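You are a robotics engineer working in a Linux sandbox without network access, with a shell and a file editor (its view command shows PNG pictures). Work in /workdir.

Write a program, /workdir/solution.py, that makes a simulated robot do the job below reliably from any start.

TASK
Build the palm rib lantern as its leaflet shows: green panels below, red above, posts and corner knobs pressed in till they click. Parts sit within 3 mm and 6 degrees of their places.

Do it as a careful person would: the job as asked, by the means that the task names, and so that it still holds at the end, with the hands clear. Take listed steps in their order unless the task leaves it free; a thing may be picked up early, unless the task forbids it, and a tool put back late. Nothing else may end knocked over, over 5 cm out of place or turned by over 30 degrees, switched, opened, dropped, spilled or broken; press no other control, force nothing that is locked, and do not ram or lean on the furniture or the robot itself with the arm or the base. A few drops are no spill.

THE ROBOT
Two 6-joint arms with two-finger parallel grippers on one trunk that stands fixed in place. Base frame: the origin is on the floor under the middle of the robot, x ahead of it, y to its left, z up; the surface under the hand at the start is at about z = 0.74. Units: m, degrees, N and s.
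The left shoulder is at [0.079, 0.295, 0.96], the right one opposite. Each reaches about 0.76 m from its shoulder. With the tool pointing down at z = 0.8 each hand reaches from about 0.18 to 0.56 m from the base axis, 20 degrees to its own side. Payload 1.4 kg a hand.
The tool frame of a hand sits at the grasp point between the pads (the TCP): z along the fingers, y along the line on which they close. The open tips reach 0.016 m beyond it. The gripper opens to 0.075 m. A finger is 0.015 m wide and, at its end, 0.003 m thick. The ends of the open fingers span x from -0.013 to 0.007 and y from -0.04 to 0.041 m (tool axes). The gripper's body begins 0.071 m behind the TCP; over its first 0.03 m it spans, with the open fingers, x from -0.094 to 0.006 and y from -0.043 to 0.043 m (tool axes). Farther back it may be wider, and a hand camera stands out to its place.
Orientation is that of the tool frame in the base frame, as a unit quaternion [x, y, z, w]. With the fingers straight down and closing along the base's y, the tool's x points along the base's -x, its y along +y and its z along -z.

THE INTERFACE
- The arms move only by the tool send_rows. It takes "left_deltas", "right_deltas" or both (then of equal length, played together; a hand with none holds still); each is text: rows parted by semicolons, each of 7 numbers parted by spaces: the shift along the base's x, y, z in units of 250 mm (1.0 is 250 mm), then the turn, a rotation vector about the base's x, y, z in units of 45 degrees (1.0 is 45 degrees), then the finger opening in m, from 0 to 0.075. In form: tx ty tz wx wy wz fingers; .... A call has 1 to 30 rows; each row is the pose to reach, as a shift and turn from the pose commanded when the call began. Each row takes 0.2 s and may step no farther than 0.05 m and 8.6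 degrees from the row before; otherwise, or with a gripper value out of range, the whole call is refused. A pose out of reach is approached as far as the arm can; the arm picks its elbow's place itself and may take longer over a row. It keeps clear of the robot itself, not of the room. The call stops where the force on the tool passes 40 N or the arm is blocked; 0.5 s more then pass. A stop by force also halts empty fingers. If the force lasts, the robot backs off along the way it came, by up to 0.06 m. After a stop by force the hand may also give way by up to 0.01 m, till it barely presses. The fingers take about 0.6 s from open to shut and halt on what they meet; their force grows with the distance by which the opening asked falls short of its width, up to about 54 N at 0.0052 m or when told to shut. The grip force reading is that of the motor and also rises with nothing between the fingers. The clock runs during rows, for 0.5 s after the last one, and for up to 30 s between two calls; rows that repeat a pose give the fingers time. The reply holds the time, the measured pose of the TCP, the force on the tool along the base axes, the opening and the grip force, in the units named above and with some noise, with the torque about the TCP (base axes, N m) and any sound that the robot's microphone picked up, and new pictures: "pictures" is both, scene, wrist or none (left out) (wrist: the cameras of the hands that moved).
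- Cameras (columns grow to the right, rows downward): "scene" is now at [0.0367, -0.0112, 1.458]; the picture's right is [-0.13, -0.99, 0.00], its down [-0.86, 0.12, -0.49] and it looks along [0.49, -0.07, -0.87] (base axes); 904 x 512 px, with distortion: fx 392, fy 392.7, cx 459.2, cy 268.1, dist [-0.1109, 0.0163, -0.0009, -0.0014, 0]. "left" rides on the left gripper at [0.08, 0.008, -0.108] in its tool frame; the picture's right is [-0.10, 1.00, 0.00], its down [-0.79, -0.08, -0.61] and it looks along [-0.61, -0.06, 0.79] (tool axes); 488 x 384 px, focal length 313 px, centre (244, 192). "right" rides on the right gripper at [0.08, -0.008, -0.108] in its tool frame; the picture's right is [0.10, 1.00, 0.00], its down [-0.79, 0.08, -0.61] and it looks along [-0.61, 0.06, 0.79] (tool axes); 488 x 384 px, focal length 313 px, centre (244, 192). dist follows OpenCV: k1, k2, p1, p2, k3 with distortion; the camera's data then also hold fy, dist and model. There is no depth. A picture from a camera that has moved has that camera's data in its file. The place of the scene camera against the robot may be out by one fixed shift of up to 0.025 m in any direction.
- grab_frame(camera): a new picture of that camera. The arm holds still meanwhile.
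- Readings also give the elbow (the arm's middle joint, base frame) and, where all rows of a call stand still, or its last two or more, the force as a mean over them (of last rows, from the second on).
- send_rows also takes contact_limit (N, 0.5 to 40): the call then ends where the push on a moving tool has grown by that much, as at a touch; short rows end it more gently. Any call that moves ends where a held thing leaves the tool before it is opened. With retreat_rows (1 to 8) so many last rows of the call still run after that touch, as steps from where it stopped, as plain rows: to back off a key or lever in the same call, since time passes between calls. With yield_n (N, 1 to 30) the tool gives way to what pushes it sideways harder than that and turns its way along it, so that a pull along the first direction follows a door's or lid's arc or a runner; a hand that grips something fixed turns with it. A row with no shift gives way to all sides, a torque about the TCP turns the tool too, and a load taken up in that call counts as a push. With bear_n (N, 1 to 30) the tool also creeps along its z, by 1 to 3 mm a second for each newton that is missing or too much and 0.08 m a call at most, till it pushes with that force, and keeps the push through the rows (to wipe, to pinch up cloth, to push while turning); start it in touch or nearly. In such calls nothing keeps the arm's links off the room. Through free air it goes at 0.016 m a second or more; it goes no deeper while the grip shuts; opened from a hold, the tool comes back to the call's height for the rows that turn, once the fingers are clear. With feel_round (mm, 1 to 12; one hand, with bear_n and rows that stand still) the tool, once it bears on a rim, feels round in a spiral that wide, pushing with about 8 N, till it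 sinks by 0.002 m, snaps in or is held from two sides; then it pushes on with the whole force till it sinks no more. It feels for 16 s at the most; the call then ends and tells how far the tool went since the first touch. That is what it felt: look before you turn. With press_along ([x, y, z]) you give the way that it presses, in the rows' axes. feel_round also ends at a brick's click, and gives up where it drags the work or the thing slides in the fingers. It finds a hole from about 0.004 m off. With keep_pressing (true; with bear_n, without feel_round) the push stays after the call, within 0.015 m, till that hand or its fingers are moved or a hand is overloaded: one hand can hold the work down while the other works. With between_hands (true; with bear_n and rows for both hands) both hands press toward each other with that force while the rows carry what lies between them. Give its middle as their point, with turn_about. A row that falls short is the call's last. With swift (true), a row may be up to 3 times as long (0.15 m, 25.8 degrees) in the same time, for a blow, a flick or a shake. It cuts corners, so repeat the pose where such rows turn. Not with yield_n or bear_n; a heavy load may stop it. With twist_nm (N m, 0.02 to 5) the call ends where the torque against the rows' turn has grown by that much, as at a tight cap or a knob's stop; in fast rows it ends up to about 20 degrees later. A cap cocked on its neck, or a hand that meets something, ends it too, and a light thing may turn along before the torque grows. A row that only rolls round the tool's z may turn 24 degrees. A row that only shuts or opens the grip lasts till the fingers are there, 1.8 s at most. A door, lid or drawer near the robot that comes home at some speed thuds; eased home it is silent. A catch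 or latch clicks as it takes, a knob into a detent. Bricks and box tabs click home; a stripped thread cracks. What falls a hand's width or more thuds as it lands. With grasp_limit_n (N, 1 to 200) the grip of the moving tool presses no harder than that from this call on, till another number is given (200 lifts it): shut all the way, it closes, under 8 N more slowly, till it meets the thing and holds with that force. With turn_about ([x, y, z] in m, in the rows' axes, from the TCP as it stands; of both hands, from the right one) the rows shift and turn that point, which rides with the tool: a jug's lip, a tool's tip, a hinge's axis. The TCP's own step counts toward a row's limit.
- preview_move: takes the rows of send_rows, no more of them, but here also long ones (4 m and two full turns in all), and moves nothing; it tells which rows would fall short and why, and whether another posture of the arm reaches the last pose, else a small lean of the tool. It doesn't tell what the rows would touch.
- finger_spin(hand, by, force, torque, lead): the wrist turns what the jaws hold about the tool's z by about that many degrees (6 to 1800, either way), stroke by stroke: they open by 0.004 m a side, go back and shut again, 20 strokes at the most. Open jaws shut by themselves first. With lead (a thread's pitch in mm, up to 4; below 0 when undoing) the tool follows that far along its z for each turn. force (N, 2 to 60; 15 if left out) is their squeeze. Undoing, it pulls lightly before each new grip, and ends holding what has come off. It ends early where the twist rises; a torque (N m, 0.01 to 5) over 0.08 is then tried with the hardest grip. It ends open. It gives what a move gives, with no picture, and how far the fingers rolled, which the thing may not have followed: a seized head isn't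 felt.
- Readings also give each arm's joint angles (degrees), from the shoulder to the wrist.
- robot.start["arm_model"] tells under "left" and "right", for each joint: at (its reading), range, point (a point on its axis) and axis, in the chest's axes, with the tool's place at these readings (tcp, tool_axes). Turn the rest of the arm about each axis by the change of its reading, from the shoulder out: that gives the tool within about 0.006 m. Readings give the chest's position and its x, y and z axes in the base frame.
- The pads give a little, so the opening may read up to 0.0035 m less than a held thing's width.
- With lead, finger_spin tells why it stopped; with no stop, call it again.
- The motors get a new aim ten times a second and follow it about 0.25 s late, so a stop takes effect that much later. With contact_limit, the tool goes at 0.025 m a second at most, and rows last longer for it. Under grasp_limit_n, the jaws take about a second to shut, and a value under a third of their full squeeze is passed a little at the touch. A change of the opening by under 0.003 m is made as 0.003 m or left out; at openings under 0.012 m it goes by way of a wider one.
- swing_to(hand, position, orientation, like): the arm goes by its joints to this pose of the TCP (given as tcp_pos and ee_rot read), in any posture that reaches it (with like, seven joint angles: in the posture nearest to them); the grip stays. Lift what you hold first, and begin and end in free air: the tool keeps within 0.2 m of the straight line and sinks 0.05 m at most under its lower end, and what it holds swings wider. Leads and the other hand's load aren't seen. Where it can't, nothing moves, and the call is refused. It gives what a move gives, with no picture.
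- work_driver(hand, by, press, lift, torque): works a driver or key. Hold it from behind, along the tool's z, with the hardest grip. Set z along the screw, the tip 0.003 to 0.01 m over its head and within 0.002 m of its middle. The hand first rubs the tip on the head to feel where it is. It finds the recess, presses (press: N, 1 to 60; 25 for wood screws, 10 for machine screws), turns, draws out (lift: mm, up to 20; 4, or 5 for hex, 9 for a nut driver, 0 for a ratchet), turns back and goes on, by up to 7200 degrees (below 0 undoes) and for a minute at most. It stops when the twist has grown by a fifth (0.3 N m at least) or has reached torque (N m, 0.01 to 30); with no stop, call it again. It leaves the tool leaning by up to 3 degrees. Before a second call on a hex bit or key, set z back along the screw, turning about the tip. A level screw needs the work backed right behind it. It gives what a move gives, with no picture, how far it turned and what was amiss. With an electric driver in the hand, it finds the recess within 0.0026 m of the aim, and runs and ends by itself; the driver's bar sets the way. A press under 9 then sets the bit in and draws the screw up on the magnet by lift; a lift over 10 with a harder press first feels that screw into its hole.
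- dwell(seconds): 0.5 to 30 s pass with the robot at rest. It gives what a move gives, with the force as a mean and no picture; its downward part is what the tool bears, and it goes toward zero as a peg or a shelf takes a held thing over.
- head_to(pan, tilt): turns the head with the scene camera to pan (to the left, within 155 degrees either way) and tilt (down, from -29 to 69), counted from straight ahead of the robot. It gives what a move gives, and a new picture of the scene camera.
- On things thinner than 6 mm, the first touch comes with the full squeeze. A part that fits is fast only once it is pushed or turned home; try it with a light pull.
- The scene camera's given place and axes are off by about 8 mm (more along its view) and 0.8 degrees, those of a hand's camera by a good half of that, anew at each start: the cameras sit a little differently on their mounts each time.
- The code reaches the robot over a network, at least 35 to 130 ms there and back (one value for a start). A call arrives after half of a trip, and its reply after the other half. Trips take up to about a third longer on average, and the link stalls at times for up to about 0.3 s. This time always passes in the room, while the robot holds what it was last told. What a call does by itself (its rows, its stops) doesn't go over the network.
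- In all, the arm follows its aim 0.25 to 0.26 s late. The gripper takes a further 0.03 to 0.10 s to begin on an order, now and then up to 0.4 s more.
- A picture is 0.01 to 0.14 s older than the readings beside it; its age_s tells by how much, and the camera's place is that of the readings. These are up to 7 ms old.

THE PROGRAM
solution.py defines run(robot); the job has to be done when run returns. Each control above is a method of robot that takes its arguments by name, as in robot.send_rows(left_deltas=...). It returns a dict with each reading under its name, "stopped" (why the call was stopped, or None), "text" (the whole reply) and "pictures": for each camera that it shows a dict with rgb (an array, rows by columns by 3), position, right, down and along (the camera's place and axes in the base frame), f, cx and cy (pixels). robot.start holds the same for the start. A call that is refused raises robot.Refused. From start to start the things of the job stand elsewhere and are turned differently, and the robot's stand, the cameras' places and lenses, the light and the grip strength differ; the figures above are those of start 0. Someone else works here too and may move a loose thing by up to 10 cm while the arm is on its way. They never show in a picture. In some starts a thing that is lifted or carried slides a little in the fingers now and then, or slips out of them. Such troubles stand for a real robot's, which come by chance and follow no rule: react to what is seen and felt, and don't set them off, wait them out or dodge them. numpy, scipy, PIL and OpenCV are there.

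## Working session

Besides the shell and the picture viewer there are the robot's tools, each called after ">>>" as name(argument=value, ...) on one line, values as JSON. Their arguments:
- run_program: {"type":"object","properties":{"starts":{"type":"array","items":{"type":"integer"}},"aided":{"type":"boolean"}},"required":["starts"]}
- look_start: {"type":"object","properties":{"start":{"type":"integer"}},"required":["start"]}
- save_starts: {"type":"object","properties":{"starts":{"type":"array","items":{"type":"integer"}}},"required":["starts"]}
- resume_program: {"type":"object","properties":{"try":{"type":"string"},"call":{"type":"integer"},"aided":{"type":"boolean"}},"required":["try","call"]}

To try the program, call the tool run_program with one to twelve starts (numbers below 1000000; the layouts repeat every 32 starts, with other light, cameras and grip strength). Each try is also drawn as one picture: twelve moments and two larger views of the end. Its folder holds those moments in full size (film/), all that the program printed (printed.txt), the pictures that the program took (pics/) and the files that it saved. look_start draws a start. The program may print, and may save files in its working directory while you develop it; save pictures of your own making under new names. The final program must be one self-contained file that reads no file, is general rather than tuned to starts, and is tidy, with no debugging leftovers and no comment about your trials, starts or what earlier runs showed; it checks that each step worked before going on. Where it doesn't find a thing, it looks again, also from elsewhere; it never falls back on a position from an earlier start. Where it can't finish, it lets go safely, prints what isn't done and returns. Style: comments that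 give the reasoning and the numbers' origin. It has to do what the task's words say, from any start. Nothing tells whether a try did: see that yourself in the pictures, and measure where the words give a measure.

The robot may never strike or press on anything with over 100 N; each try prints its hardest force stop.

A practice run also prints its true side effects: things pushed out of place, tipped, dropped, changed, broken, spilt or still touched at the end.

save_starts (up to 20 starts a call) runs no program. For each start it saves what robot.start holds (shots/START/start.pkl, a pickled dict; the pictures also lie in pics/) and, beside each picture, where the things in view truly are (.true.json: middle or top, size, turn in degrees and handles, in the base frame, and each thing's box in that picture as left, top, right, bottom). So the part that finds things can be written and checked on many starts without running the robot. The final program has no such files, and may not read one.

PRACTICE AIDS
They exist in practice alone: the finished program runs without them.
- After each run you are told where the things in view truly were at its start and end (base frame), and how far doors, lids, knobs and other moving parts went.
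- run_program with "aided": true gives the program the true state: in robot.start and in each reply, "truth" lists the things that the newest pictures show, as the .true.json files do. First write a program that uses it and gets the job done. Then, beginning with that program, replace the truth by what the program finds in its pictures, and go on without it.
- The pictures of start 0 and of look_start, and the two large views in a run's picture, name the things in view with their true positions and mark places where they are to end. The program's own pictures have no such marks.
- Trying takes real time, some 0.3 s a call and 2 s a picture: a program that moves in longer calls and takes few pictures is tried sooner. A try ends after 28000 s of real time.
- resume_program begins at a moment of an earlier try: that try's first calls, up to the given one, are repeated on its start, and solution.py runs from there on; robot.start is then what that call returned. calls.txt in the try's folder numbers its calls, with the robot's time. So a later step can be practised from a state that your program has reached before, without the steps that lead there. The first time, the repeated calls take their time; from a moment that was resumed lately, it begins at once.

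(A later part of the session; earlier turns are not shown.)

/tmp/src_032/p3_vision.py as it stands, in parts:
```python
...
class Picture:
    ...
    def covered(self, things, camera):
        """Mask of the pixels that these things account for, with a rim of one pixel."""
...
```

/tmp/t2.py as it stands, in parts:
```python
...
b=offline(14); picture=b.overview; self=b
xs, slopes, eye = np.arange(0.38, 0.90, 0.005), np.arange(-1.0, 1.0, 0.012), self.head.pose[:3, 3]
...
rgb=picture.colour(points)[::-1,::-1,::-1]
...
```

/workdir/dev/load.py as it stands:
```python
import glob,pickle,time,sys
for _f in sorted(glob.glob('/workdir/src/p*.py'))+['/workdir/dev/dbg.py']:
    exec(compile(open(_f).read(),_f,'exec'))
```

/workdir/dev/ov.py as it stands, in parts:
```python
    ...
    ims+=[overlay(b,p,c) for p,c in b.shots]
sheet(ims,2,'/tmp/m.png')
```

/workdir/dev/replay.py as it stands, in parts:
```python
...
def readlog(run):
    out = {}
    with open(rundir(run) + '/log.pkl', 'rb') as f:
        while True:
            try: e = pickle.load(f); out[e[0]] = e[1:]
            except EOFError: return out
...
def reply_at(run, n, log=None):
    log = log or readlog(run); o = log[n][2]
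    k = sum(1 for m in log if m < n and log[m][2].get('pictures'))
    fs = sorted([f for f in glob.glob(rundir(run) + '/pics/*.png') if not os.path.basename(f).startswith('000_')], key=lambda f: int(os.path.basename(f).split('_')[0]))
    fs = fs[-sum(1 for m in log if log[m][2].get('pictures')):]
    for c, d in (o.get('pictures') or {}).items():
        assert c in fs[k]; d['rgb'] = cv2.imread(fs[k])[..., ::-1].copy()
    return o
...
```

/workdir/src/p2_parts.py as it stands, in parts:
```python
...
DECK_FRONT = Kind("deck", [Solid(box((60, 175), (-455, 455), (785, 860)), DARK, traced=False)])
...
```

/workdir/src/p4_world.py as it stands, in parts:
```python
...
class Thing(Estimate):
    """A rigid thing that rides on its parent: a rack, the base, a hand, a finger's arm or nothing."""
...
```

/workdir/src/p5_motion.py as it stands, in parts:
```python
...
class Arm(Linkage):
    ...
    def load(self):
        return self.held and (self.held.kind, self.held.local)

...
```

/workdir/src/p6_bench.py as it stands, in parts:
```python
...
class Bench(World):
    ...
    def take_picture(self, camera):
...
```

```bash
cd /workdir && cat src/p8*.py
```

```text
# ------------------------------------------------------------------------- taking and putting

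def foot_of(kind):
    """A dozen points round a part's lower end."""
    foot = kind.cloud[kind.cloud[:, 2] < 0.02]
    return foot[::len(foot) // 12]


class Worker(Bench):
    """Takes parts and puts them in their seats."""

    def expect(self, cameras, *things):
        """Looks at things and gives up the first that is missing; a holder comes before its contents."""
        things = [thing for thing in things if thing]
        for thing, there in zip(things, self.look(cameras, *things)):
            if there is False:
                self.lose(thing)
                self.empty_places.append((thing.kind, thing.pose[:3, 3]))
                raise Trouble(f"the {thing.kind.name} is not where it was")

    def best_view(self, arm, marks, avoid=None, others=None):
        """True joint angles from which the arm's camera sees most of the marks (points), or None.

        avoid is another camera's place: the two should look across each other's line of sight.
        """
        target = marks.mean(0)
        views = self.views(arm, target, (0.2, 0.4), (10, 75), 0.4, 1200)
        views = views[arm.apart(views, others) > 0.025]
        cameras = arm.pose_at(views) @ arm.camera.given
        sights = unit(cameras[:, :3, 3] - target)
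        # From 35 degrees above, heights still show well and the table lies behind the marks.
        costs = length(cameras[:, :3, 3] - target) / 0.1 + np.maximum(25 - arm.room(views), 0) / 20 + 8 * (sights[:, 2] - 0.57) ** 2
        if avoid is not None:
            costs += 4 * (sights @ unit(avoid - target)) ** 2
        things, blinds = [thing for thing in self.things if thing.parent is not arm], arm.other.blinds()
        own = [SimpleNamespace(kind=kind, pose=shift(y=side * 0.0375)) for side, kind in FINGERS.items()]

        def hindrance(index, limit):
            eye, to_tool = cameras[index][:3, 3], arm.camera.given @ inverse(cameras[index])
            hidden = first_hits(own, arm.camera.given[:3, 3], carry(to_tool, marks))[0] < 1
            if 6 * hidden.mean() < limit:
                hidden |= (first_hits(things, eye, marks)[0] < 0.96) | behind_balls(blinds, eye, marks)
            if 6 * hidden.mean() > limit or arm.gaps(views[index], 0.075, others=others)[0] < 0.025:
                return np.inf, None
            return 6 * hidden.mean(), views[index]

        return cheapest(np.where(costs.argsort().argsort() < 150, costs, np.inf), hindrance)[2]

    # ---- taking

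    def approach(self, plan):
        """Brings the open hand round the part, looking on the way."""
        arm, part = plan.arm, plan.part
        planned, lying = part.pose, part.parent or part
        lying.loosen_about(shift(*lying.pose[:3, 3]), on_table(1 * MM, 0.3))
        arm.travel(arm.joints_at(backed(part.pose @ plan.take, [STANDOFF])[0]), grip=plan.opening)
        for distance in (0.03, 0, None):
            self.expect([arm.camera], part)
            if length(part.pose[:3, 3] - planned[:3, 3]) > 0.012:
                raise Trouble(f"the {part.kind.name} has been moved")
            if distance is not None:
                arm.glide(backed(part.pose @ plan.take, [distance])[0])
        tight = plan.cost > 4  # such a grip has little room, or lies at the end of the reach
        arm.settle(part.pose @ plan.take, GRIP_POINT[None], (0.7 if tight else 1.2) * MM, tries=4 if tight else 2)

    def seize(self, plan):
        """Shuts the hand on the part, which from then on rides with it."""
        arm, part = plan.arm, plan.part
        arm.set_grip(0, grasp_limit_n=HANDLING[part.kind].squeeze)
        # The pads centre the part and square it up; its place between them stays as it was.
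        pads = shift(*GRIP_POINT)
        off = twist_of(inverse(arm.pose @ pads) @ part.pose @ plan.take @ pads)
        part.put(arm, pads @ nudge(off * [1, 0, 1, 0, 1, 0]) @ inverse(plan.grip @ pads), np.zeros(6))
        part.loosen_about(arm.pose @ pads, spread([1 * MM, 0.4 * MM, 1 * MM], [1, 1.5, 1]))
        arm.held, arm.held_width = part, plan.width
        arm.check_hold()

    def lift(self, arm):
        """Draws the held part straight up till it is free."""
        poses = raised(arm.pose, np.arange(0.02, 0.2, 0.01))
        joints = arm.joints_at(poses)
        joints = joints[np.cumprod(arm.room(joints) > 0) > 0]
        if not len(joints):
            raise Trouble(f"the {arm.held.kind.name} is too far out to be lifted")
        gaps = arm.gaps(joints, load=arm.load())
        arm.glide(poses[np.argmax(np.minimum(gaps, 0.02) - 1e-4 * np.arange(len(gaps)))], step=0.006)

    # ---- putting

    def over(self, plan, heights):
        """The tool's poses that hold the part so high over its seat."""
        return shift(z=heights) @ plan.seat.pose @ inverse(plan.part.local)

    def off_seat(self, part, seat):
        return twist_of(inverse(seat.pose) @ part.pose)

    def measure_held(self, plan, cameras):
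        """Looks at the seat and at the part, which may have slid and swung between the pads."""
        arm, part, parent = plan.arm, plan.part, plan.seat.parent
        part.loosen_about(arm.pose @ shift(*GRIP_POINT), spread([1.5 * MM, 0.1 * MM, 1.5 * MM], [0.3, 1.5, 0.3]))
        if parent:
            parent.loosen(on_table(0.3 * MM, 0.2))
        in_hand, in_place = self.look(cameras, part, parent or part)
        if parent and in_place is False:
            self.lose(parent)
            raise Trouble(f"the {parent.kind.name} is not where it was")
        if parent and in_hand is False:
            raise Trouble(f"the {part.kind.name} has shifted in the hand")

    def bring(self, plan):
        """Carries the part to over its seat.  Returns the cameras that can watch it go in."""
        arm, other, hover = plan.arm, plan.arm.other, HANDLING[plan.part.kind].hover
        top = plan.seat.entry + hover
        arm.travel(arm.joints_at(self.over(plan, top)))
        marks = carry(plan.part.pose, foot_of(plan.part.kind))
        way = arm.joints_at(np.vstack([self.over(plan, np.linspace(0, top, 3)), backed(self.over(plan, plan.drop), [0.04])]))
        view = self.best_view(other, np.vstack([marks, marks - hover * Z]), arm.camera.pose[:3, 3], np.nan_to_num(way))
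        if view is None:
            return [arm.camera]
        other.travel(view, grip=0.075)
        return [arm.camera, other.camera]

    def height(self, plan):
        return self.off_seat(plan.part, plan.seat)[2]

    def lower(self, plan, height, push=0.0, aside=None):
        """Lets the part down to a height over its seat; returns the height that it has got to.

        With aside (x, y), it is first raised off what it rests on, and comes down that far to the side.
        """
        start = self.height(plan)
        rise = np.zeros(0) if aside is None else start + np.array([0, 2, 3, 3, 3, 3]) * MM
        fall = np.linspace(np.r_[start, rise][-1], height, 4 + int(min(abs(start - height) / MM, 20 - len(rise))))
        poses = self.over(plan, np.r_[rise, fall, [height] * 4])
        if aside is not None:
            poses[2:, :2, 3] += aside
        plan.arm.shiver(poses, 0.45, push)
        return self.height(plan)

    def slide_in(self, plan):
        """Lowers the part by stages, short ones at the mouth; False if it does not find its way in.

        The arm gives 0.4 N per millimetre that it is kept from going, so a stage presses but lightly.
        The mouths catch a part from 1.5 mm off, so six tries that far round the aim double the range.
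        """
        entry = plan.seat.entry
        stages = [entry - depth * MM for depth in (5, 15, 25, 35, 65, 100) if entry - depth * MM > plan.drop + 2 * MM]
        asides = [None, *ring(1.5 * MM, 0, sides=6)[[0, 2, 4, 1, 3, 5], :2]]
        for height in stages + [plan.drop]:
            allowed = height + (3 * MM if height > entry - 6 * MM else 5 * MM)
            if not any(self.lower(plan, height, aside=aside) < allowed for aside in asides):
                # A panel is in its grooves only below the pegs and the flare, 30 mm down.
                if self.height(plan) > entry - (0.03 if plan.part.kind in PANELS.values() else 0.007):
                    return False
                self.lower(plan, height, push=6)
        if not plan.drop:
            self.lower(plan, 0, push=2.5)
        return True

    def back_up(self, plan):
        plan.arm.glide(self.over(plan, plan.seat.entry + HANDLING[plan.part.kind].hover), step=0.006)

    def insert(self, plan, cameras):
        """Lines the part up over its seat in two steps, with a look before each, and lets it down."""
        arm, entry = plan.arm, plan.seat.entry
        for _ in range(4):
            for height, within in ((entry + 6 * MM, 2 * MM), (entry + 3 * MM, 0.6 * MM)):
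                self.measure_held(plan, cameras)
                arm.settle(self.over(plan, height), carry(plan.part.local, foot_of(plan.part.kind)), within)
            if self.height(plan) < entry + 7 * MM and self.slide_in(plan):
                return
            print(f"The {plan.part.kind.name} hangs {self.height(plan) / MM:.0f} mm over its seat.")
            self.back_up(plan)
        raise Trouble(f"the {plan.part.kind.name} does not go into its seat")

    def press(self, plan, since):
        """Presses ever harder till a snap is heard after the given call.

        The push leans a little towards the lantern's middle, so that the base cannot tip over its edge.
        """
        way = unit(-Z + 0.08 * unit((plan.seat.parent.pose[:3, 3] - plan.seat.pose[:3, 3]) * [1, 1, 0]))
        for force in (16, 22, 28, 34, 40, None):
            if any("snap" in sound or "click" in sound for sound in self.sounds[since:]):
                return True
            if force:
                plan.arm.glide(self.over(plan, 0))
                plan.arm.pulse(force * way)
        return False

    def press_home(self, plan, cameras, since):
        """Presses a post or a knob in till it clicks; without a click, looks where it has got to."""
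        for _ in range(3):
            if self.press(plan, since):
                return
            self.measure_held(plan, cameras)
            if self.height(plan) > plan.seat.entry - 3 * MM:
                self.back_up(plan)
                self.insert(plan, cameras)
        if not self.press(plan, since):
            self.faults.append(f"a {plan.part.kind.name} has not clicked")

    def release(self, plan):
        """Opens the hand and draws it back; the part is taken to stand in its seat."""
        arm, part, seat = plan.arm, plan.part, plan.seat
        arm.glide(self.over(plan, max(self.height(plan), 0)))  # unstrained, so that the hand does not spring
        if seat.parent:
            part.put(seat.parent, seat.local, spread([0.7 * MM, 0.7 * MM, 1.5 * MM], 0.7))
        else:
            part.put(None, seat.local @ nudge(self.off_seat(part, seat) * [1, 1, 0, 0, 0, 1]), on_table(3 * MM, 3))
        arm.held = None
        arm.set_grip(arm.held_width + 8 * MM)
        arm.glide(backed(arm.pose, [0.04])[0], step=0.008)

    def leave(self, plan, cameras):
        """Lets go of a part that has no click, and looks whether it is down in its seat.

        Lifted out again it could jam and take the lantern along, so it is only ever pushed on down.
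        """
        for attempt in range(3):
            self.release(plan)
            self.expect(cameras, plan.seat.parent, plan.part)
            if self.height(plan) < 5 * MM:  # seen edge-on, a panel's height is good to 4 mm only
                return
            if attempt == 2 or self.height(plan) < plan.drop:
                break
            plan.arm.glide(plan.part.pose @ plan.grip, step=0.008)
            self.seize(plan)
            self.lower(plan, plan.drop, push=6)
        self.faults.append(f"a {plan.part.kind.name} seems to stand {self.height(plan) / MM:.0f} mm too high")

    def put(self, plan):
        """Puts the held part in its seat."""
        cameras = self.bring(plan)
        since = len(self.sounds)
        self.insert(plan, cameras)
        if plan.part.kind in (POST, KNOB) and plan.seat.parent is self.base:
            self.press_home(plan, cameras, since)
            self.release(plan)
        else:
            self.leave(plan, cameras)

    def set_down(self, plan):
        """Puts the held part on the table, where a millimetre does not matter.

        The base is slid there: held by one side, it is too heavy to be lifted.
        """
        arm, part = plan.arm, plan.part
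        if part is not self.base:
            arm.travel(arm.joints_at(self.over(plan, HANDLING[part.kind].hover)))
            self.measure_held(plan, [arm.camera])
        arm.glide(self.over(plan, plan.drop + (1 if part is self.base else 4) * MM), step=0.008)
        self.lower(plan, plan.drop, push=0 if plan.drop else 1.5)
        self.release(plan)
        self.expect([arm.camera], part)

    def carry_out(self, plan):
        plan.arm.other.park()
        if plan.arm.held is None:
            self.approach(plan)
            self.seize(plan)
            if plan.part is not self.base:
                self.lift(plan.arm)
        if plan.seat.parent:
            self.put(plan)
        else:
            self.set_down(plan)
```

```bash
cd /workdir && cat src/p9*.py
```

```text
# ------------------------------------------------------------------------------------- the job

def leaflet_steps(base):
    """The leaflet's steps after the base: each kind of part with its seats."""
    corners = shift(*(CORNERS * POST_AT * MM).T)
    walls = turn("z", [0, 90, 180, 270]) @ shift(y=POST_AT * MM)
    middle = [np.eye(4)]
    foot = BASE_TOP - TENON
    shoulder, peg = foot + POST_SHOULDER, foot + POST_LENGTH
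    deck = shoulder + FRAME_TOP
    # Kind, places, height of its underside when home, and height at which it first meets something.
    steps = [(CUP, middle, RECESS_FLOOR, BASE_TOP), (CANDLE, middle, RECESS_FLOOR + CUP_FLOOR, RECESS_FLOOR + 22),
             (POST, corners, foot, BASE_TOP), (PANELS[GREEN], walls, BASE_TOP, peg),
             (PANELS[RED], walls, BASE_TOP + PANEL_HEIGHT, peg), (FRAME, middle, shoulder, peg),
             (KNOB, corners, deck, peg), (ROOF, middle, deck - ROOF_PLUG, deck)]
    return [(kind, [Seat(base, shift(z=home * MM) @ place, (first - home) * MM) for place in places])
            for kind, places, home, first in steps]


class Job(Worker):
    """Makes room, slides the base to where both hands reach all over it, and follows the leaflet."""

    def __init__(self, robot):
        super().__init__(robot)
        self.steps, self.spot = leaflet_steps(self.base), None
        self.fitted = {}  # the part in each seat that is done
        self.fetched = []  # parts that have been put down nearer by

    def loose(self):
        return [part for part in self.parts if part.parent is None and part not in self.lost]

    def overlook(self):
        """Clears the scene camera's view, and finds again what is not where it was."""
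        self.park()
        self.overview = self.take_picture(self.head)
        for part in self.loose():
            # Nothing is learnt from this coarse view, whose errors would be the same each time.
            share = self.observe(part, self.overview, self.head, enough=2)
            evidence = self.evidence(part, self.overview, self.head)
            if evidence is not None and evidence < (0.7 if share is not None and share < 0.5 else 0):
                self.lose(part)
        self.search_picture(self.overview, self.head)
        if not self.lost and not any(arm.held for arm in self.arms):
            self.fence(self.overview)

    def peer(self, marks):
        """Brings a free hand's camera to where it sees the marks, and returns it; None if it cannot."""
        arm = self.arms[int(marks[:, 1].mean() < 0)]
        arm = arm.other if arm.held else arm
        if not arm.other.held:
            arm.other.park()
        view = self.best_view(arm, marks)
        if view is None:
            return None
        arm.travel(view, grip=0.075)
        return arm.camera

    def inspect(self, parts):
        """Looks closely at parts that seem out of reach, as the scene camera places them to 5 mm only."""
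        for part in parts:
            top = part.kind.cloud[part.kind.cloud[:, 2] > 0.6 * part.kind.cloud[:, 2].max()]
            camera = not isinstance(part.parent, Arm) and self.peer(carry(part.pose, top[::1 + len(top) // 20]))
            if camera:
                (part.parent or part).loosen(on_table(3 * MM, 1))
                self.expect([camera], part.parent, part)

    def hunt(self, part):
        """Searches with the hands' cameras, first where the scene camera cannot see."""
        places = np.array(box(np.arange(0.2, 0.8, 0.08), np.arange(-0.6, 0.5, 0.08), [TABLE]))
        patches = places[:, None] + np.array(box(*[np.linspace(-0.04, 0.04, 5)] * 2, [0.01]))
        before_wall = self.wall.kind.gaps(self.wall.pose, patches.reshape(-1, 3)).reshape(len(places), -1) > 0
        hidden = (before_wall & ~self.bare(patches)).mean(1)
        nearness = length(places - part.pose[:3, 3]) if part.pose[2, 3] else length(places - self.base.pose[:3, 3]) / 3
        for index in np.argsort(nearness / 0.1 - 2 * np.minimum(hidden, 0.5))[:16]:
            camera = self.peer(patches[index, ::2])
            if camera:
                self.look([camera])
                self.search_picture(*self.shots[0], places[index, :2, None] + [-0.16, 0.16])
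            if part not in self.lost:
                return
        raise Trouble(f"the {part.kind.name} is nowhere to be seen")

    # ---- making room

    def crowding(self, spot, part, pose):
        """Whether a part at this pose is in the way of the base's slide to the spot, or of the hands there."""
        cloud = carry(pose, part.kind.cloud) * [1, 1, 0] + (TABLE + 0.01) * Z
        way = between(self.base.pose, spot, np.linspace(0, 1, 12))
        slide = min(BASE.gaps(step, cloud).min() for step in way[1:])
        return slide < 0.012 or (part.kind in HANDLING and BASE.gaps(spot, cloud.mean(0)[None])[0] < 0.05)

    def work_spot(self):
        """Where the lantern is best built.  The hands reach least far at its top; both reach all of it
        when it stands about 0.34 m out, midway between the shoulders and square to them."""
        quarter = turn("z", 90 * np.round(yaw_of(self.base.pose) / 90))
        places = np.array(box(np.arange(0.31, 0.42, 0.01), np.arange(-0.09, 0.091, 0.015), [TABLE]))
        others = [part for part in self.loose() if part is not self.base]
        racks = self.of_kind(POST_RACK, PANEL_RACK)

        def trouble(index, _):
            spot = shift(*places[index]) @ quarter
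            if not self.bare(carry(spot, np.array(box(*[np.linspace(-0.08, 0.08, 7)] * 2, [0]))), self.things).all():
                return np.inf, None
            blockers = [part for part in others if self.crowding(spot, part, part.pose)]
            room = min(rack.kind.gaps(rack.pose, carry(spot, BASE.cloud)).min() for rack in racks)
            if set(blockers) & set(racks):
                return np.inf, None
            return len(blockers) + (max(0.05 - room, 0) / 0.02) ** 2, spot

        spot = cheapest(length((places[:, :2] - [0.34, 0]) / [0.035, 0.04]) ** 2, trouble)[2]
        if spot is None:
            raise Trouble("there is no room to build the lantern")
        return spot

    def open_places(self, part, spot):
        """Seats on bare table near the part, with room round them and clear of the lantern's spot."""
        places = np.array(box(np.arange(0.26, 0.54, 0.02), np.arange(-0.56, 0.56, 0.02), [TABLE]))
        reach = length(part.kind.cloud[:, :2]).max()
        around = np.vstack([ring(radius, 0, sides=16) for radius in (reach / 2, reach + 0.012)])
        places = places[self.bare(places[:, None] + around, [part]).all(1)]
        room = np.min([other.kind.gaps(other.pose, (places[:, None] + around + 0.01 * Z).reshape(-1, 3)).reshape(len(places), -1).min(1)
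                       for other in self.things if other is not part and len(other.kind.blocks)], 0)
        places = places[(room > max(0.013, 0.043 - reach)) & (length(places - spot[:3, 3]) > reach + 0.14)]
        seats = []
        for place in places[np.argsort(length(places - part.pose[:3, 3]) + np.abs(places[:, 0] - 0.38))]:
            pose = shift(*place) @ turn("z", yaw_of(part.pose))
            if (len(seats) < 8 and all(length(place - seat.pose[:3, 3]) > 0.05 for seat in seats)
                    and not self.crowding(spot, part, pose)):
                seats.append(Seat(None, pose))
        return seats

    def plan_aside(self, part, spot):
        seats = self.open_places(part, spot)
        return choose(self.arms, part, seats) if seats else None

    def shut_in(self, part, spot):
        """Whether a lantern at the spot would keep the hands from the part."""
        if length(part.pose[:3, 3] - spot[:3, 3]) > 0.25:
            return False
        things = self.things
        self.things = things + [SimpleNamespace(kind=LANTERN, pose=spot)]
        plan = choose(self.arms, part, [Seat(None, part.pose)])
        self.things = things
        return plan is None

    def next_for_base(self, spot):
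        """The next move towards having the base at the spot, or None when it is there."""
        off = twist_of(inverse(spot) @ self.base.pose)
        if length(off[:2]) < 0.015 and abs(np.degrees(off[5])) < 8:
            return None
        blockers = [part for part in self.loose() if part is not self.base and part.kind in HANDLING
                    and self.crowding(spot, part, part.pose)]
        for plan in (self.plan_aside(part, spot) for part in blockers):
            if plan:
                return plan
        if blockers:
            self.inspect(blockers)
            raise Trouble(f"the {blockers[0].kind.name} cannot be put out of the base's way")
        for part in self.loose():
            plan = part is not self.base and part.kind in HANDLING and self.shut_in(part, spot) and self.plan_aside(part, spot)
            if plan:
                return plan
        plan = choose(self.arms, self.base, [Seat(None, spot)], turning=False)
        if not plan:
            self.inspect([self.base])
            raise Trouble("the base cannot be reached")
        return plan

    # ---- building

    def next_for(self, kind, seats):
        """The next move towards filling one of the seats, the far ones first."""
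        parts = [arm.held for arm in self.arms if arm.held]
        parts = parts or [part for part in self.of_kind(kind) if part not in self.fitted.values() and part not in self.lost]
        for seat in sorted(seats, key=lambda seat: -seat.pose[0, 3]):
            best = None
            for part in sorted(parts, key=lambda part: length(part.pose[:3, 3] - seat.pose[:3, 3])):
                best = choose(self.arms, part, [seat], best.cost - 0.3 if best else np.inf) or best
            if best and (best.cost < 5 or best.part.parent or best.part in self.fetched):
                return best
        # Where no one grip suits both ends, the part is put down nearer by and taken afresh.
        for part in parts:
            plan = kind not in (POST, *PANELS.values()) and self.plan_aside(part, self.base.pose)
            if plan:
                self.fetched.append(part)
                return plan
        if best:
            return best
        self.inspect(parts)
        raise Trouble(f"no {kind.name} can be reached")

    def get_clear(self):
        """After a trouble: gets the hands out into free air, with whatever they hold."""
        for arm in self.arms:
            if arm.gaps(arm.joints, load=arm.load())[0] > (0.05 if self.lost else 0.015):
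                continue
            if arm.held:
                self.lift(arm)
            else:
                arm.set_grip(min(arm.opening + 0.008, 0.075))
                way_out = backed(arm.pose, [0.04, 0.03, 0.02, 0.01, 0])
                arm.glide(way_out[np.argmax(arm.room(arm.joints_at(way_out)) > 0)], step=0.008)

    def persist(self, kind, next_move):
        """Carries out moves till none is left, looking over the table before each one."""
        failures, troubled = 0, False
        while True:
            try:
                if troubled:
                    troubled = False
                    self.get_clear()
                self.overlook()
                spare = [part for part in self.of_kind(kind) if part not in self.fitted.values()]
                for part in self.lost[:]:
                    needed = part.kind in (BASE, POST_RACK, PANEL_RACK) or (part in spare and set(spare) <= set(self.lost))
                    if needed and part in self.lost:
                        self.hunt(part)
                plan = next_move()
                if plan is None:
                    return
                self.carry_out(plan)
                if plan.goal.parent is self.base:
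                    self.fitted[plan.goal], failures = plan.part, 0
            except (Trouble, self.robot.Refused) as trouble:
                failures, troubled = failures + 1, True
                print(f"Trouble: {trouble}.")
                if failures > 5:
                    raise Trouble(f"no headway with the {kind.name}") from trouble

    def prepare(self):
        self.survey()
        for arm in self.arms[::-1]:
            self.calibrate(arm)
        self.overlook()
        self.spot = self.work_spot()

    def build(self):
        if not self.fitted:
            self.persist(BASE, lambda: self.next_for_base(self.spot))
        for kind, seats in self.steps:
            def next_move():
                free = [seat for seat in seats if seat not in self.fitted]
                return self.next_for(kind, free) if free else None

            if any(seat not in self.fitted for seat in seats):
                self.persist(kind, next_move)

    def put_back(self):
        """Gets rid of what is still held: into its rack or on the table, or else as low as it will go."""
        for arm in self.arms:
            if arm.held:
                slots = [Seat(rack, slot, SLOT_DEPTH) for rack, slot in self.free_slots(arm.held.kind)]
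                seats = slots or self.open_places(arm.held, self.base.pose)
                plan = seats and choose(self.arms, arm.held, seats)
                if plan:
                    self.carry_out(plan)

    def let_go(self):
        for arm in self.arms:
            if arm.held:
                poses = raised(arm.pose, -np.arange(0, 0.3, 0.004))
                joints = arm.joints_at(poses)
                free = (arm.room(joints) > 0) & (arm.gaps(np.nan_to_num(joints), load=arm.load()) > 0)
                arm.glide(poses[max(np.argmin(free) - 1, 0)], step=0.006)
                arm.held.hand_over(None)
                arm.held = None
                arm.set_grip(arm.held_width + 0.015)

    def finish(self):
        """Leaves the hands empty and clear of the work, and tells what is not done."""
        for step in (self.get_clear, self.put_back, self.let_go, self.get_clear, self.park):
            try:
                step()
            except (Trouble, self.robot.Refused) as trouble:
                print(f"Trouble: {trouble}.")
        for kind, seats in self.steps:
            missing = sum(seat not in self.fitted for seat in seats)
            if missing:
                self.faults.append(f"{missing} of {len(seats)} not put in: {kind.name}")
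        print("Not done: " + "; ".join(self.faults) + "." if self.faults else "The lantern is built.")


def run(robot):
    job = Job(robot)
    try:
        job.prepare()
        job.build()
    except (Trouble, robot.Refused) as trouble:
        print(f"Giving up: {trouble}.")
    job.finish()
```

```bash
cd /workdir && sed -n '160,264p' src/p2*.py; sed -n 1,30p src/p3*.py
```

```text
def panel_kind(name, colour):
    """Two stiles and two rails round a band of coloured weave; the length is along x."""
    bars = [((45, PANEL_HALF), (0, PANEL_HEIGHT)), ((-PANEL_HALF, -45), (0, PANEL_HEIGHT)),
            ((-45, 45), (0, 7)), ((-45, 45), (PANEL_HEIGHT - 7, PANEL_HEIGHT))]
    solids = [Solid(box(xs, (-3, 3), zs), PALE) for xs, zs in bars]
    solids.append(Solid(box((-45, 45), (-1.5, 1.5), (17, 43)), colour, traced=False))
    return Kind(name, solids, [block((-PANEL_HALF, PANEL_HALF), (-3, 3), (0, PANEL_HEIGHT))], turns=2)


PANELS = {GREEN: panel_kind("green panel", GREEN), RED: panel_kind("red panel", RED)}

CUP_FLOOR = 4
CUP = Kind("cup", [Solid(lathe((22.3, 20.6), (22.3, 21.6)), LIGHT), Solid(lathe((22, 0), (22, 20.6)), BLUE, traced=False)],
           [pillar(22.5, (0, 22))], [ring(19.3, 21.6)], turns=0)
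CANDLE = Kind("candle", [Solid(lathe((18, 0), (18, 42.2)), LIGHT),
                         Solid(lathe((2, 42.2), (3.5, 52), (0.5, 62), sides=6), PALE, traced=False)],
              [pillar(18, (0, 43)), pillar(4, (43, 62))], turns=0)
KNOB = Kind("knob", [Solid(lathe((10, 0), (10.3, 16.8), (8.4, 21), (4.4, 24), (1, 25), sides=20), BROWN)],
            [pillar(10.5, (0, 25))], turns=0)
ROOF_PLUG = 8
ROOF = Kind("roof", [Solid(squares((45, ROOF_PLUG), (45, 11.6), (6, 32.6)), PALE),
                     Solid(lathe((10.5, 31), (10.5, 48), (8.5, 50), sides=20), BROWN),
                     Solid(squares((38, 0), (38, ROOF_PLUG)), PALE, traced=False)],
            [block((-45, 45), (-45, 45), (0, 14)), block((-32, 32), (-32, 32), (14, 22)),
             block((-18, 18), (-18, 18), (22, 30)), pillar(10.5, (30, 50))], turns=4)

# The racks, and where the posts and the panels stand in them.
POST_RACK = Kind("post rack", [Solid(box((-30, 30), (-100, 100), (CLOTH, 24)), PALE)],
                 [block((-30, 30), (-100, 100), (0, 24))], turns=2, spacing=5)
POST_SLOTS = [shift(0, y * MM, 9 * MM) for y in (75, 25, -25, -75)]
PANEL_ROWS = (-75, -25, 25, 75)
RACK_PIECES = [((-100, 100), (-125, 125), (CLOTH, 6))] + [((x + a, x + b), (-125, 125), (6, 21))
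                                                      for x in PANEL_ROWS for a, b in ((-12.2, -4.2), (4.2, 12.2))]
PANEL_RACK = Kind("panel rack", [Solid(box(*piece), PALE) for piece in RACK_PIECES],
                  [block((-100, 100), (-125, 125), (0, 22))], turns=2, spacing=8)
SLOT_DEPTH = 15 * MM  # in both racks
PANEL_SLOTS = [shift(x * MM, y * MM, 6 * MM) @ turn("z", 90) for x in PANEL_ROWS for y in (-64, 64)]


def obstacle(name, blocks):
    """Something that is only to be kept clear of."""
    return Kind(name, [Solid(box((0, 1), (0, 1), (-9, -8)), LIGHT, traced=False)], blocks)


# The robot's own deck with the head's mast and the arms' feet.  The deck also hides things near it.
TRUNK = [block((-150, 90), (-90, 90), (850, 1600))] + [block((5, 115), (y - 55, y + 55), (850, 1020), 55) for y in (-300, 300)]
DECK = obstacle("deck", [block((-300, 169), (-450, 450), (790, 856))] + TRUNK)
DECK_FRONT = Kind("deck", [Solid(box((60, 175), (-455, 455), (785, 860)), DARK, traced=False)])
# By preview_move, the robot stops a hand that it reads as 16 mm from these blocks.
KEEP_OUT, KEEP_OUT_GAP = obstacle("deck", [block((-300, 155), (-450, 450), (790, 850))] + TRUNK), 16 * MM
LANTERN = obstacle("lantern", [block((-75, 75), (-75, 75), (0, 181))])  # the room that it will take


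def filled(holder, contents):
    """A rack or the base with its contents (kinds and poses) as one thing, to be found by that outline."""
    pieces = [Solid(carry(pose, solid.corners) / MM, solid.colour, solid.traced)
              for kind, pose in contents for solid in kind.solids]
    return Kind(holder.name, holder.solids + pieces, holder.blocks, turns=holder.turns, spacing=8) if pieces else holder


# A finger is a blade, here the one on the +y side with the hand shut.  Each section gives z, the x
# of the far edge, and the y of the inner and the outer face; the edge next to the camera is straight.
FINGER_EDGE = 6.0
FINGER_SECTIONS = [(13.8, -6.3, 0, 2.8), (-12.8, -29.2, 0.75, 7.5), (-49.4, -62.4, 3.4, 22.8), (-61, -75, 4, 23.5)]
# Only the fingers' last 16 mm close flat on a thing; this is the middle of that patch.
GRIP_POINT = np.array([-1, 0, 8]) * MM


def finger_kind(side):
    cuts = [np.array(box((far, FINGER_EDGE), (inner, outer), (z,))) * [1, side, 1]
            for z, far, inner, outer in FINGER_SECTIONS]
    carriage = np.array(box((-94, 6), (-38, 24), (-70, -60))) * [1, side, 1]
    return Kind("finger", [Solid(np.vstack(cuts[:2]), DARK), Solid(np.vstack(cuts[1:3]), DARK),
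                           Solid(np.vstack(cuts[2:]), DARK, traced=False), Solid(carriage, DARK, traced=False)],
                spacing=2)


FINGERS = {side: finger_kind(side) for side in (1, -1)}


@functools.lru_cache(64)
def hand_balls(sign, opening):
    """Balls (x, y, z, radius) in the tool frame that fill out the hand with its camera."""
    depths, far, inner, outer = np.array(FINGER_SECTIONS)[::-1].T
    finger = [(x, np.interp(z, depths, face), z)
              for z in np.r_[16, 12:-61:-6] for face in (inner, outer)  # the tips touch 16 mm out, as is stated
              for x in np.linspace(np.interp(z, depths, far) - 1, 7, 3 + int(-np.interp(z, depths, far) / 9))]
    finger += box(np.linspace(-94, 6, 11), np.linspace(-38, 24, 7), [-60]) + box([-94, -85, -75], [4, 14, 24], [-52])
    finger = np.array(finger) * MM + Y * opening / 2
    points = np.vstack([finger, finger * [1, -1, 1], skin([block((-94, 6), (-52, 52), (-100, -70))], 0.02)])
    stalk = [(x, 8 * sign * (x + 20) / 100, -125 + 0.17 * (x + 20), 7) for x in range(-20, 70, 10)]
    balls = [(80, 8 * sign, -108, 21), (-44, 0, -115, 33), (-44, 0, -145, 33), (-85, 0, -105, 20)] + stalk
    return np.vstack([np.c_[points, np.zeros(len(points))], np.array(balls) * MM])


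def link_balls(sign, joints):
    """Balls (..., n, 4) along the forearm, round the wrist and its motor, and roughly over the hand."""
    links = link_poses(sign, joints)
    local = [(2, np.outer(np.linspace(0, 1, 7), FOREARM), 0.048),
             (3, np.array([[0, 0, 0.04], [0, 0, WRIST_LINK], [-0.055, 0, WRIST_LINK]]), 0.042),
             (6, np.array([[-0.044, 0, -0.13], [-0.044, 0.03, -0.07], [-0.044, -0.03, -0.07], [-0.01, 0, -0.02],
                           [0.06, 0, -0.11]]), 0.05)]
    centres = np.concatenate([carry(links[index], points) for index, points, _ in local], -2)
    radii = np.concatenate([np.full(len(points), radius) for _, points, radius in local])
    return np.concatenate([centres, np.broadcast_to(radii[:, None], centres.shape[:-1] + (1,))], -1)


# -------------------------------------------------------------------------------------- vision

def step_up(value, low, high):
    return np.clip((value - low) / (high - low), 0, 1)


def colour_shares(rgb):
    """How well each pixel fits each colour class, from 0 to 1.

    In the plane of log(R/G) and log(G/B) a material keeps its direction from light to shade: red
    weave lies at 15 degrees, brown wood at 40, pale wood at 68, green weave at 112, the table at 220.
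    """
    smooth = cv2.GaussianBlur(rgb, (0, 0), 0.6)
    logs = np.log(smooth + 6)
    a, b = logs[..., 0] - logs[..., 1], logs[..., 1] - logs[..., 2]
    hue, strength = np.degrees(np.arctan2(b, a) + np.pi / 3) % 360 - 60, np.hypot(a, b)
    brightness = smooth.mean(2)

    def hues(low, high, least):
        return step_up(hue, low - 4, low + 4) * step_up(hue, high + 4, high - 4) * step_up(strength, least / 2, least * 1.5)

    blue = hues(185, 260, 0.12)
    table = np.median(brightness[blue > 0.9]) if (blue > 0.9).mean() > 0.01 else 130.0
    grey = step_up(strength, 0.3, 0.15)
    return np.stack([blue, hues(-10, 52, 0.12), hues(52, 90, 0.22), hues(90, 150, 0.25), hues(-10, 28, 0.3),
                     grey * (1 - blue) * step_up(brightness, 0.5 * table, 0.8 * table),
                     step_up(strength, 0.4, 0.25) * step_up(brightness, 0.85 * table, 0.65 * table)]).astype(np.float32)
```

```bash
cd /workdir && cat dev/mk.sh dev/x4.py dev/harness.py dev/surv2.py dev/dryall.sh dev/ed.py; wc dev/dry.py
```

```text
#!/bin/bash
# mk.sh [dev tail files]: without arguments builds the final program
cd /workdir; cat src/p*.py > solution.py
if [ $# -gt 0 ]; then cat dev/dbg.py dev/harness.py "$@" >> solution.py; fi
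python3 -m py_compile solution.py

# ---- whole job with checkpoints before each move
CK = None
VERBOSE = True
sys.stdout = open('dev.txt', 'w', buffering=1)
def tell(p): return '%s %s cost %.1f pitch %d drop %d' % (p.part.kind.name, p.arm.side, p.cost, round(np.degrees(np.arccos(-p.grip[2, 2]))), round(p.drop * 1e3)) + ' from %d,%d' % tuple(p.part.pose[:2, 3] * 1e3) + ' to %d,%d' % tuple(p.goal.pose[:2, 3] * 1e3)
_over = Job.overlook
def _spy_over(self):
    save(self, 'step'); _over(self)
    if self.lost: print('  lost:', [t.kind.name for t in self.lost])
Job.overlook = _spy_over
_carry = Worker.carry_out
def _spy_carry(self, plan):
    print('== #%d t=%.0f real=%.0f wait=%.0f cpu=%.0f' % (self.robot.n, self.robot.t, time.time() - self.robot.t0, self.robot.wait, time.process_time()), tell(plan)); sys.stdout.flush()
    _carry(self, plan)
    print('   done, off seat', mmdeg(self.off_seat(plan.part, plan.seat)))
Worker.carry_out = _spy_carry
_lower = Worker.lower
def _spy_lower(self, plan, height, push=0.0, aside=None):
    r = _lower(self, plan, height, push, aside)
    if VERBOSE: print('     lower #%d to %.1f push %.1f %s ->' % (self.robot.n, height * 1e3, push, 'circle 0' if aside is None else 'PECK %s' % (aside * 1e3)), mmdeg(self.off_seat(plan.part, plan.seat)), forces(plan.arm))
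    return r
Worker.lower = _spy_lower
def run(robot):
    if CK: job = load(glob.glob(CK)[0], robot); job.robot = job.robot if isinstance(job.robot, Spy) else None
    else:
        job = Job(Spy(robot)); job.prepare(); print(*[where(t) for t in job.loose()], 'lost', len(job.lost), sep='; ')
    try: job.build(); print("ALL DONE")
    except Trouble as e: print("GAVE UP", e)
    finally: save(job, 'end')
    job.finish()
import glob


# ---- dev harness: call log, checkpoints, overlays
import pickle, os, time, sys
_G = globals()
def _names():
    d = {k: v for k, v in _G.items() if isinstance(v, (type, Kind))}
    d.update({f'PANELS{k}': v for k, v in PANELS.items()}); d.update({f'FINGERS{k}': v for k, v in FINGERS.items()})
    return d
class _P(pickle.Pickler):
    def persistent_id(s, o):
        if isinstance(o, (type, Kind)): return s.ids.get(id(o))
        if isinstance(o, Spy): return 'robot'
        if isinstance(o, Picture): return 'none'
class _U(pickle.Unpickler):
    def persistent_load(s, k): return s.robot if k == 'robot' else None if k == 'none' else _names()[k]
class Spy:
    def __init__(s, robot, n=0): s.r = robot; s.start = robot.start; s.Refused = robot.Refused; s.n = n; s.truth = {}; s.t0 = time.time(); s.t = 0; s.wait = 0
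    def __getattr__(s, name):
        def f(**kw):
            w0 = time.time(); o = getattr(s.r, name)(**kw); s.wait += time.time() - w0; s.n += 1; s.t = o.get('t', s.t); s.last = o
            with open('log.pkl', 'ab') as fh: pickle.dump((s.n, name, kw, {k: ({c: {a: b for a, b in d.items() if a != 'rgb'} for c, d in v.items()} if k == 'pictures' and v else v) for k, v in o.items()}), fh)
            if 'truth' in o and o.get('pictures'): s.truth = o['truth']
            extra = {k: v for k, v in o.items() if not k.startswith(('left_', 'right_', 'chest', 'head', 'left j', 'right j')) and k not in ('t', 'text', 'pictures', 'truth', 'stops so far') and not k.startswith('stopped in') and v}
            if extra: print('   #%d %s %s' % (s.n, name, extra))
            return o
        return f
def save(bench, tag):
    with open(f'ck_{bench.robot.n:04d}_{tag}.pkl', 'wb') as f:
        p = _P(f); p.ids = {id(v): k for k, v in _names().items()}; p.dump(bench)
def load(path, robot):
    with open(path, 'rb') as f:
        u = _U(f); u.robot = Spy(robot, int(os.path.basename(path).split('_')[1])); return u.load()
_look = Bench.look
_obs = World.observe; _sh = {}
def _spy_obs(self, thing, *a, **k):
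    r = _obs(self, thing, *a, **k); _sh.setdefault(thing, []).append(r if r is None else round(float(r), 2)); return r
World.observe = _spy_obs
VERBOSE = True
def _spy_look(self, cameras, *wanted):
    camera = cameras[0]
    before = {t: inverse(camera.pose) @ t.pose for t in self.things}
    self.asked = (cameras, wanted); save(self, 'look'); _sh.clear(); n0 = self.robot.n
    r = _look(self, cameras, *wanted); n = self.robot.n
    if OVERLAYS:
        for k, (pic, c) in enumerate(self.shots): cv2.imwrite(f'ov_{n0 + 1 + k:04d}.jpg', overlay(self, pic, c, s=2 if c.arm else 1), [1, 85])
    if VERBOSE: print('  look #%d' % (n0 + 1), *[c.arm.side if c.arm else 'scene' for c in cameras], *['| %s %s %s' % (t.kind.name, _sh.get(t), np.array2string(mmdeg(twist_of(inverse(before[t]) @ inverse(camera.pose) @ t.pose)), precision=1) if s else s) for t, s in dict(zip(wanted, r)).items() if t in before and t.kind.name != 'finger'])
    return r
OVERLAYS = False
Bench.look = _spy_look
_fit = Bench.fit_shots
def _spy_fit(self, thing, **k):
    r = _fit(self, thing, **k)
    if k.get('enough') == 0.85 and 'doubt' not in k: print('  cal #%d %s %s %s' % (self.robot.n, self.shots[0][1].arm.side, thing.kind.name, r))
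    return r
Bench.fit_shots = _spy_fit
def where(t): return '%s %s yaw %.1f tilt %.1f' % (t.kind.name, (t.pose[:3, 3] * 1e3).round(1), yaw_of(t.pose), tilt_of(t.pose))
def forces(arm): o = arm.bench.robot.last; return 'F %s op %.1f gf %s' % (o.get(arm.side + '_mean force', o[arm.side + '_wrist_force']), arm.opening * 1e3, o[arm.side + '_finger_force'])
# search again in the first overlook after calibration
exec(open('/workdir/dev/replay.py').read())
names={'top frame':'top frame','base':'lantern base','roof':'lantern roof','cup':'candle cup','candle':'battery candle','knob':'corner knob'}
for d in sorted(glob.glob('/workdir/runs/029_*')+glob.glob('/workdir/runs/03[012]_*'),key=lambda d:int(d.split('start')[1]))[int(sys.argv[1])::2]:
    run=os.path.basename(d); fs=sorted(glob.glob(d+'/ck_*_step.pkl'))
    if not fs or int(os.path.basename(fs[0])[3:7])>70: continue
    log=readlog(run); n0=int(os.path.basename(fs[0])[3:7]); k=[k for k in log if k>n0 and log[k][1].get('camera')=='scene'][0]
    o=reply_at(run,k,log); b=load(fs[0],Fake); b.empty_places=[]; Thing(b,DECK_FRONT,np.eye(4),np.zeros(6))
    b.base,=b.of_kind(BASE)
    for a in b.arms:
        for m in range(n0,k):
            if a.side+'_tcp_pos' in log[m][2]: a.take_readings(log[m][2])
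    b.call=lambda name,**kw:o; p=b.take_picture(b.head)
    for t in b.of_kind(ROOF,CUP,CANDLE,KNOB): b.lose(t)
    b.lost.sort(key=lambda t:[ROOF,CUP,CANDLE,KNOB].index(t.kind)); t0=time.time()
    b.search_picture(p,b.head)
    tr=[t for t in o['truth'] if t['name']=='lantern base'][0]; dd=np.array(tr['centre'][:2])-b.base.pose[:2,3]; bad=[]
    for t in b.of_kind(ROOF,CUP,CANDLE):
        if t not in b.lost:
            e=min([length(np.array(x['centre'][:2])-t.pose[:2,3]-dd) for x in o['truth'] if x['name']==names[t.kind.name]],default=None)
            if e is None or e>0.012: bad.append((t.kind.name,((t.pose[:2,3]+dd)*1e3).round().tolist(),e))
    print(run,'%.0fs'%(time.time()-t0),'lost',[t.kind.name for t in b.lost],'bad',bad,[((t.pose[:2,3]+dd)*1e3).round().astype(int).tolist() for t in b.of_kind(KNOB) if t not in b.lost],flush=True)
#!/bin/bash
cd /workdir; export OMP_NUM_THREADS=1 OPENBLAS_NUM_THREADS=1
python3 dev/dry.py $(seq 0 15) > /tmp/d1.txt 2>&1 &
python3 dev/dry.py $(seq 16 31) > /tmp/d2.txt 2>&1; wait; cat /tmp/d1.txt /tmp/d2.txt > /tmp/d.txt
python3 - <<'E'
import re
for l in open('/tmp/d.txt'):
    w=l.split(); i=l.find('!!')
    print(*w[:2],*[x for x in (l[:i] if i>=0 else l).split()[2:] if '>' in x or (re.search(r':([\d.]+)',x) and float(re.search(r':([\d.]+)',x)[1])>5)], l[i:].strip()[:110] if i>=0 else '')
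E
def sub(f,a,b):
    f=f if '/' in f else __import__('glob').glob('/workdir/src/%s_*.py'%f)[0]
    s=open(f).read(); assert s.count(a)==1,(f,a,s.count(a)); open(f,'w').write(s.replace(a,b))
def cut(f,a,z,b):
    """replaces from the start of a up to (not including) z"""
    f=f if '/' in f else __import__('glob').glob('/workdir/src/%s_*.py'%f)[0]
    s=open(f).read(); assert s.count(a)==1,(f,a,s.count(a)); i=s.index(a); j=s.index(z,i+1) if z else len(s); open(f,'w').write(s[:i]+b+s[j:])
  53  259 3452 dev/dry.py
```

```bash
cd /workdir && export OMP_NUM_THREADS=1 OPENBLAS_NUM_THREADS=1 && dev/mk.sh dev/x4.py && cat dev/replay.py && ls -d runs/0[23]*_start{5,12,14,29} && cat > /tmp/t1.py <<'E'
exec(open('/workdir/dev/replay.py').read())
ims=[]
for run in [os.path.basename(sorted(glob.glob('/workdir/runs/03[012]_start%d'%s)+glob.glob('/workdir/runs/029_start%d'%s))[-1]) for s in (12,5)]:
    d='/workdir/runs/'+run; fs=sorted(glob.glob(d+'/ck_*_step.pkl'))
    log=readlog(run); n0=int(os.path.basename(fs[0])[3:7]); k=[k for k in log if k>n0 and log[k][1].get('camera')=='scene'][0]
    o=reply_at(run,k,log); b=load(fs[0],Fake); b.empty_places=[]; Thing(b,DECK_FRONT,np.eye(4),np.zeros(6))
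    b.call=lambda name,**kw:o; p=b.take_picture(b.head)
    im=p.rgb[...,::-1].astype(np.uint8).copy(); m=p.covered([b.things[-1]],b.head.pose)
    im=cv2.resize(im,None,fx=2,fy=2,interpolation=cv2.INTER_CUBIC); m=cv2.resize(m,None,fx=2,fy=2,interpolation=cv2.INTER_NEAREST)
    im[(m>0)&(cv2.erode(m,np.ones((3,3)))==0)]=(0,255,255)
    ims.append(im[600:1000,400:1500])
cv2.imwrite('/tmp/m.png',np.vstack(ims))
E
python3 /tmp/t1.py
```

```text
# offline: exec this; readlog(run), relook(run, n) -> bench, camera, wanted, picture as at look #n
exec(open('/workdir/dev/load.py').read())
exec(open('/workdir/dev/harness.py').read().split('_look = Bench.look')[0]); exec('def where' + open('/workdir/dev/harness.py').read().split('def where')[1])
def rundir(run): return glob.glob('/workdir/runs/%03d_*' % run)[0] if isinstance(run, int) else '/workdir/runs/' + run
def readlog(run):
    out = {}
    with open(rundir(run) + '/log.pkl', 'rb') as f:
        while True:
            try: e = pickle.load(f); out[e[0]] = e[1:]
            except EOFError: return out
class Fake:
    start = None; Refused = Exception
def reply_at(run, n, log=None):
    log = log or readlog(run); o = log[n][2]
    k = sum(1 for m in log if m < n and log[m][2].get('pictures'))
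    fs = sorted([f for f in glob.glob(rundir(run) + '/pics/*.png') if not os.path.basename(f).startswith('000_')], key=lambda f: int(os.path.basename(f).split('_')[0]))
    fs = fs[-sum(1 for m in log if log[m][2].get('pictures')):]
    for c, d in (o.get('pictures') or {}).items():
        assert c in fs[k]; d['rgb'] = cv2.imread(fs[k])[..., ::-1].copy()
    return o
def relook(run, n):
    """bench, cameras, wanted as before the look whose first picture is call n"""
    b = load(rundir(run) + '/ck_%04d_look.pkl' % (n - 1), Fake); log = readlog(run); k = [n]
    def call(name, **kw):
        o = reply_at(run, k[0], log); k[0] += 1
        for a in b.arms:
            if a.side + '_tcp_pos' in o: a.take_readings(o)
        return o
    b.call = call
    if not any(t.kind is DECK_FRONT for t in b.things): Thing(b, DECK_FRONT, np.eye(4), np.zeros(6))
    return (b,) + b.asked
runs/029_start12
runs/029_start14
runs/032_start5
853 grab_frame None None None None None 1
854 send_rows 2497.1 [0.3462, -0.1829, 0.7946] 0.0447 None None 29
855 send_rows 2498.5 [0.346, -0.1825, 0.7946] 0.0204 None None 2
856 send_rows 2500.4 [0.3435, -0.1839, 0.8113] 0.0204 None None 6
857 send_rows 2502.4 [0.3452, -0.1834, 0.918] 0.0 None stopped in row 6 (right hand): the held thing left the tool; the commanded pose is now the measured one 30
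858 send_rows 2504.2 [0.3455, -0.184, 0.9341] 0.0 None None 6
[['0.007132', '0.002822', '0.037999'], ['0.017299', '0.006782', '0.119270'], ['0.020817', '0.007975', '0.225542'], ['0.013494', '0.004752', '0.335057'], ['-0.000325', '-0.001058', '0.423487'], ['-0.009571', '-0.004906', '0.466363'], ['-0.009571', '-0.004906', '0.466363'], ['-0.017476', '-0.006398', '0.499160']]
t: 2502.4
left_tcp_pos: [0.1669, 0.4921, 1.0375]
left_ee_rot: [-0.495, 0.863, 0.048, 0.088]
left_wrist_force: [-0.9, -0.5, -0.5]
left_torque: [0.03, 0.0, 0.0]
left_opening: 0.075
left_finger_force: 0.1
left_joint angles: [-61.0, -10.8, 0.0, 100.2, 79.1, 89.5, -1.3]
left_elbow: [0.046, 0.2741, 1.219]
right_tcp_pos: [0.3452, -0.1834, 0.918]
right_ee_rot: [-0.042, 0.988, 0.013, 0.15]
right_wrist_force: [0.5, -0.3, -1.1]
right_torque: [0.05, -0.04, 0.02]
right_opening: 0.0
right_finger_force: 39.7
right_joint angles: [22.2, 3.2, 0.0, 115.0, 45.0, 94.3, 16.6]
right_elbow: [0.092, -0.2871, 1.2241]
right joints allow a turn about the tool's z of: [100.0, -140.0]
chest position: [-0.0001, 0.0001, 0.96]
chest axes: [[1.0, 0.0, 0.0], [0.0, 1.0, 0.0], [0.0, 0.0, 1.0]]
head pan, tilt: [0.0, 62.0]
stopped in row 6 (right hand): the held thing left the tool; the commanded pose is now the measured onels: cannot access 'runs/0[23]*_start29': No such file or directory
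```

```bash
cd /workdir && export OMP_NUM_THREADS=1 OPENBLAS_NUM_THREADS=1; cat > /tmp/t1.py <<'E'
exec(open('/workdir/dev/replay.py').read())
ims=[]
for run in ('029_start12','032_start5'):
    d='/workdir/runs/'+run; fs=sorted(glob.glob(d+'/ck_*_step.pkl'))
    log=readlog(run); n0=int(os.path.basename(fs[0])[3:7]); k=[k for k in log if k>n0 and log[k][1].get('camera')=='scene'][0]
    o=reply_at(run,k,log); b=load(fs[0],Fake); b.empty_places=[]; Thing(b,DECK_FRONT,np.eye(4),np.zeros(6))
    b.call=lambda name,**kw:o; p=b.take_picture(b.head)
    im=p.rgb[...,::-1].astype(np.uint8).copy(); m=p.covered([b.things[-1]],b.head.pose)
    im=cv2.resize(im,None,fx=3,fy=3,interpolation=cv2.INTER_CUBIC); m=cv2.resize(m,None,fx=3,fy=3,interpolation=cv2.INTER_NEAREST)
    im[(m>0)&(cv2.erode(m,np.ones((3,3)))==0)]=(0,255,255)
    ims.append(im[900:1350,900:2100])
cv2.imwrite('/tmp/m.png',np.vstack(ims))
E
python3 /tmp/t1.py
```

```text
(no output)
```

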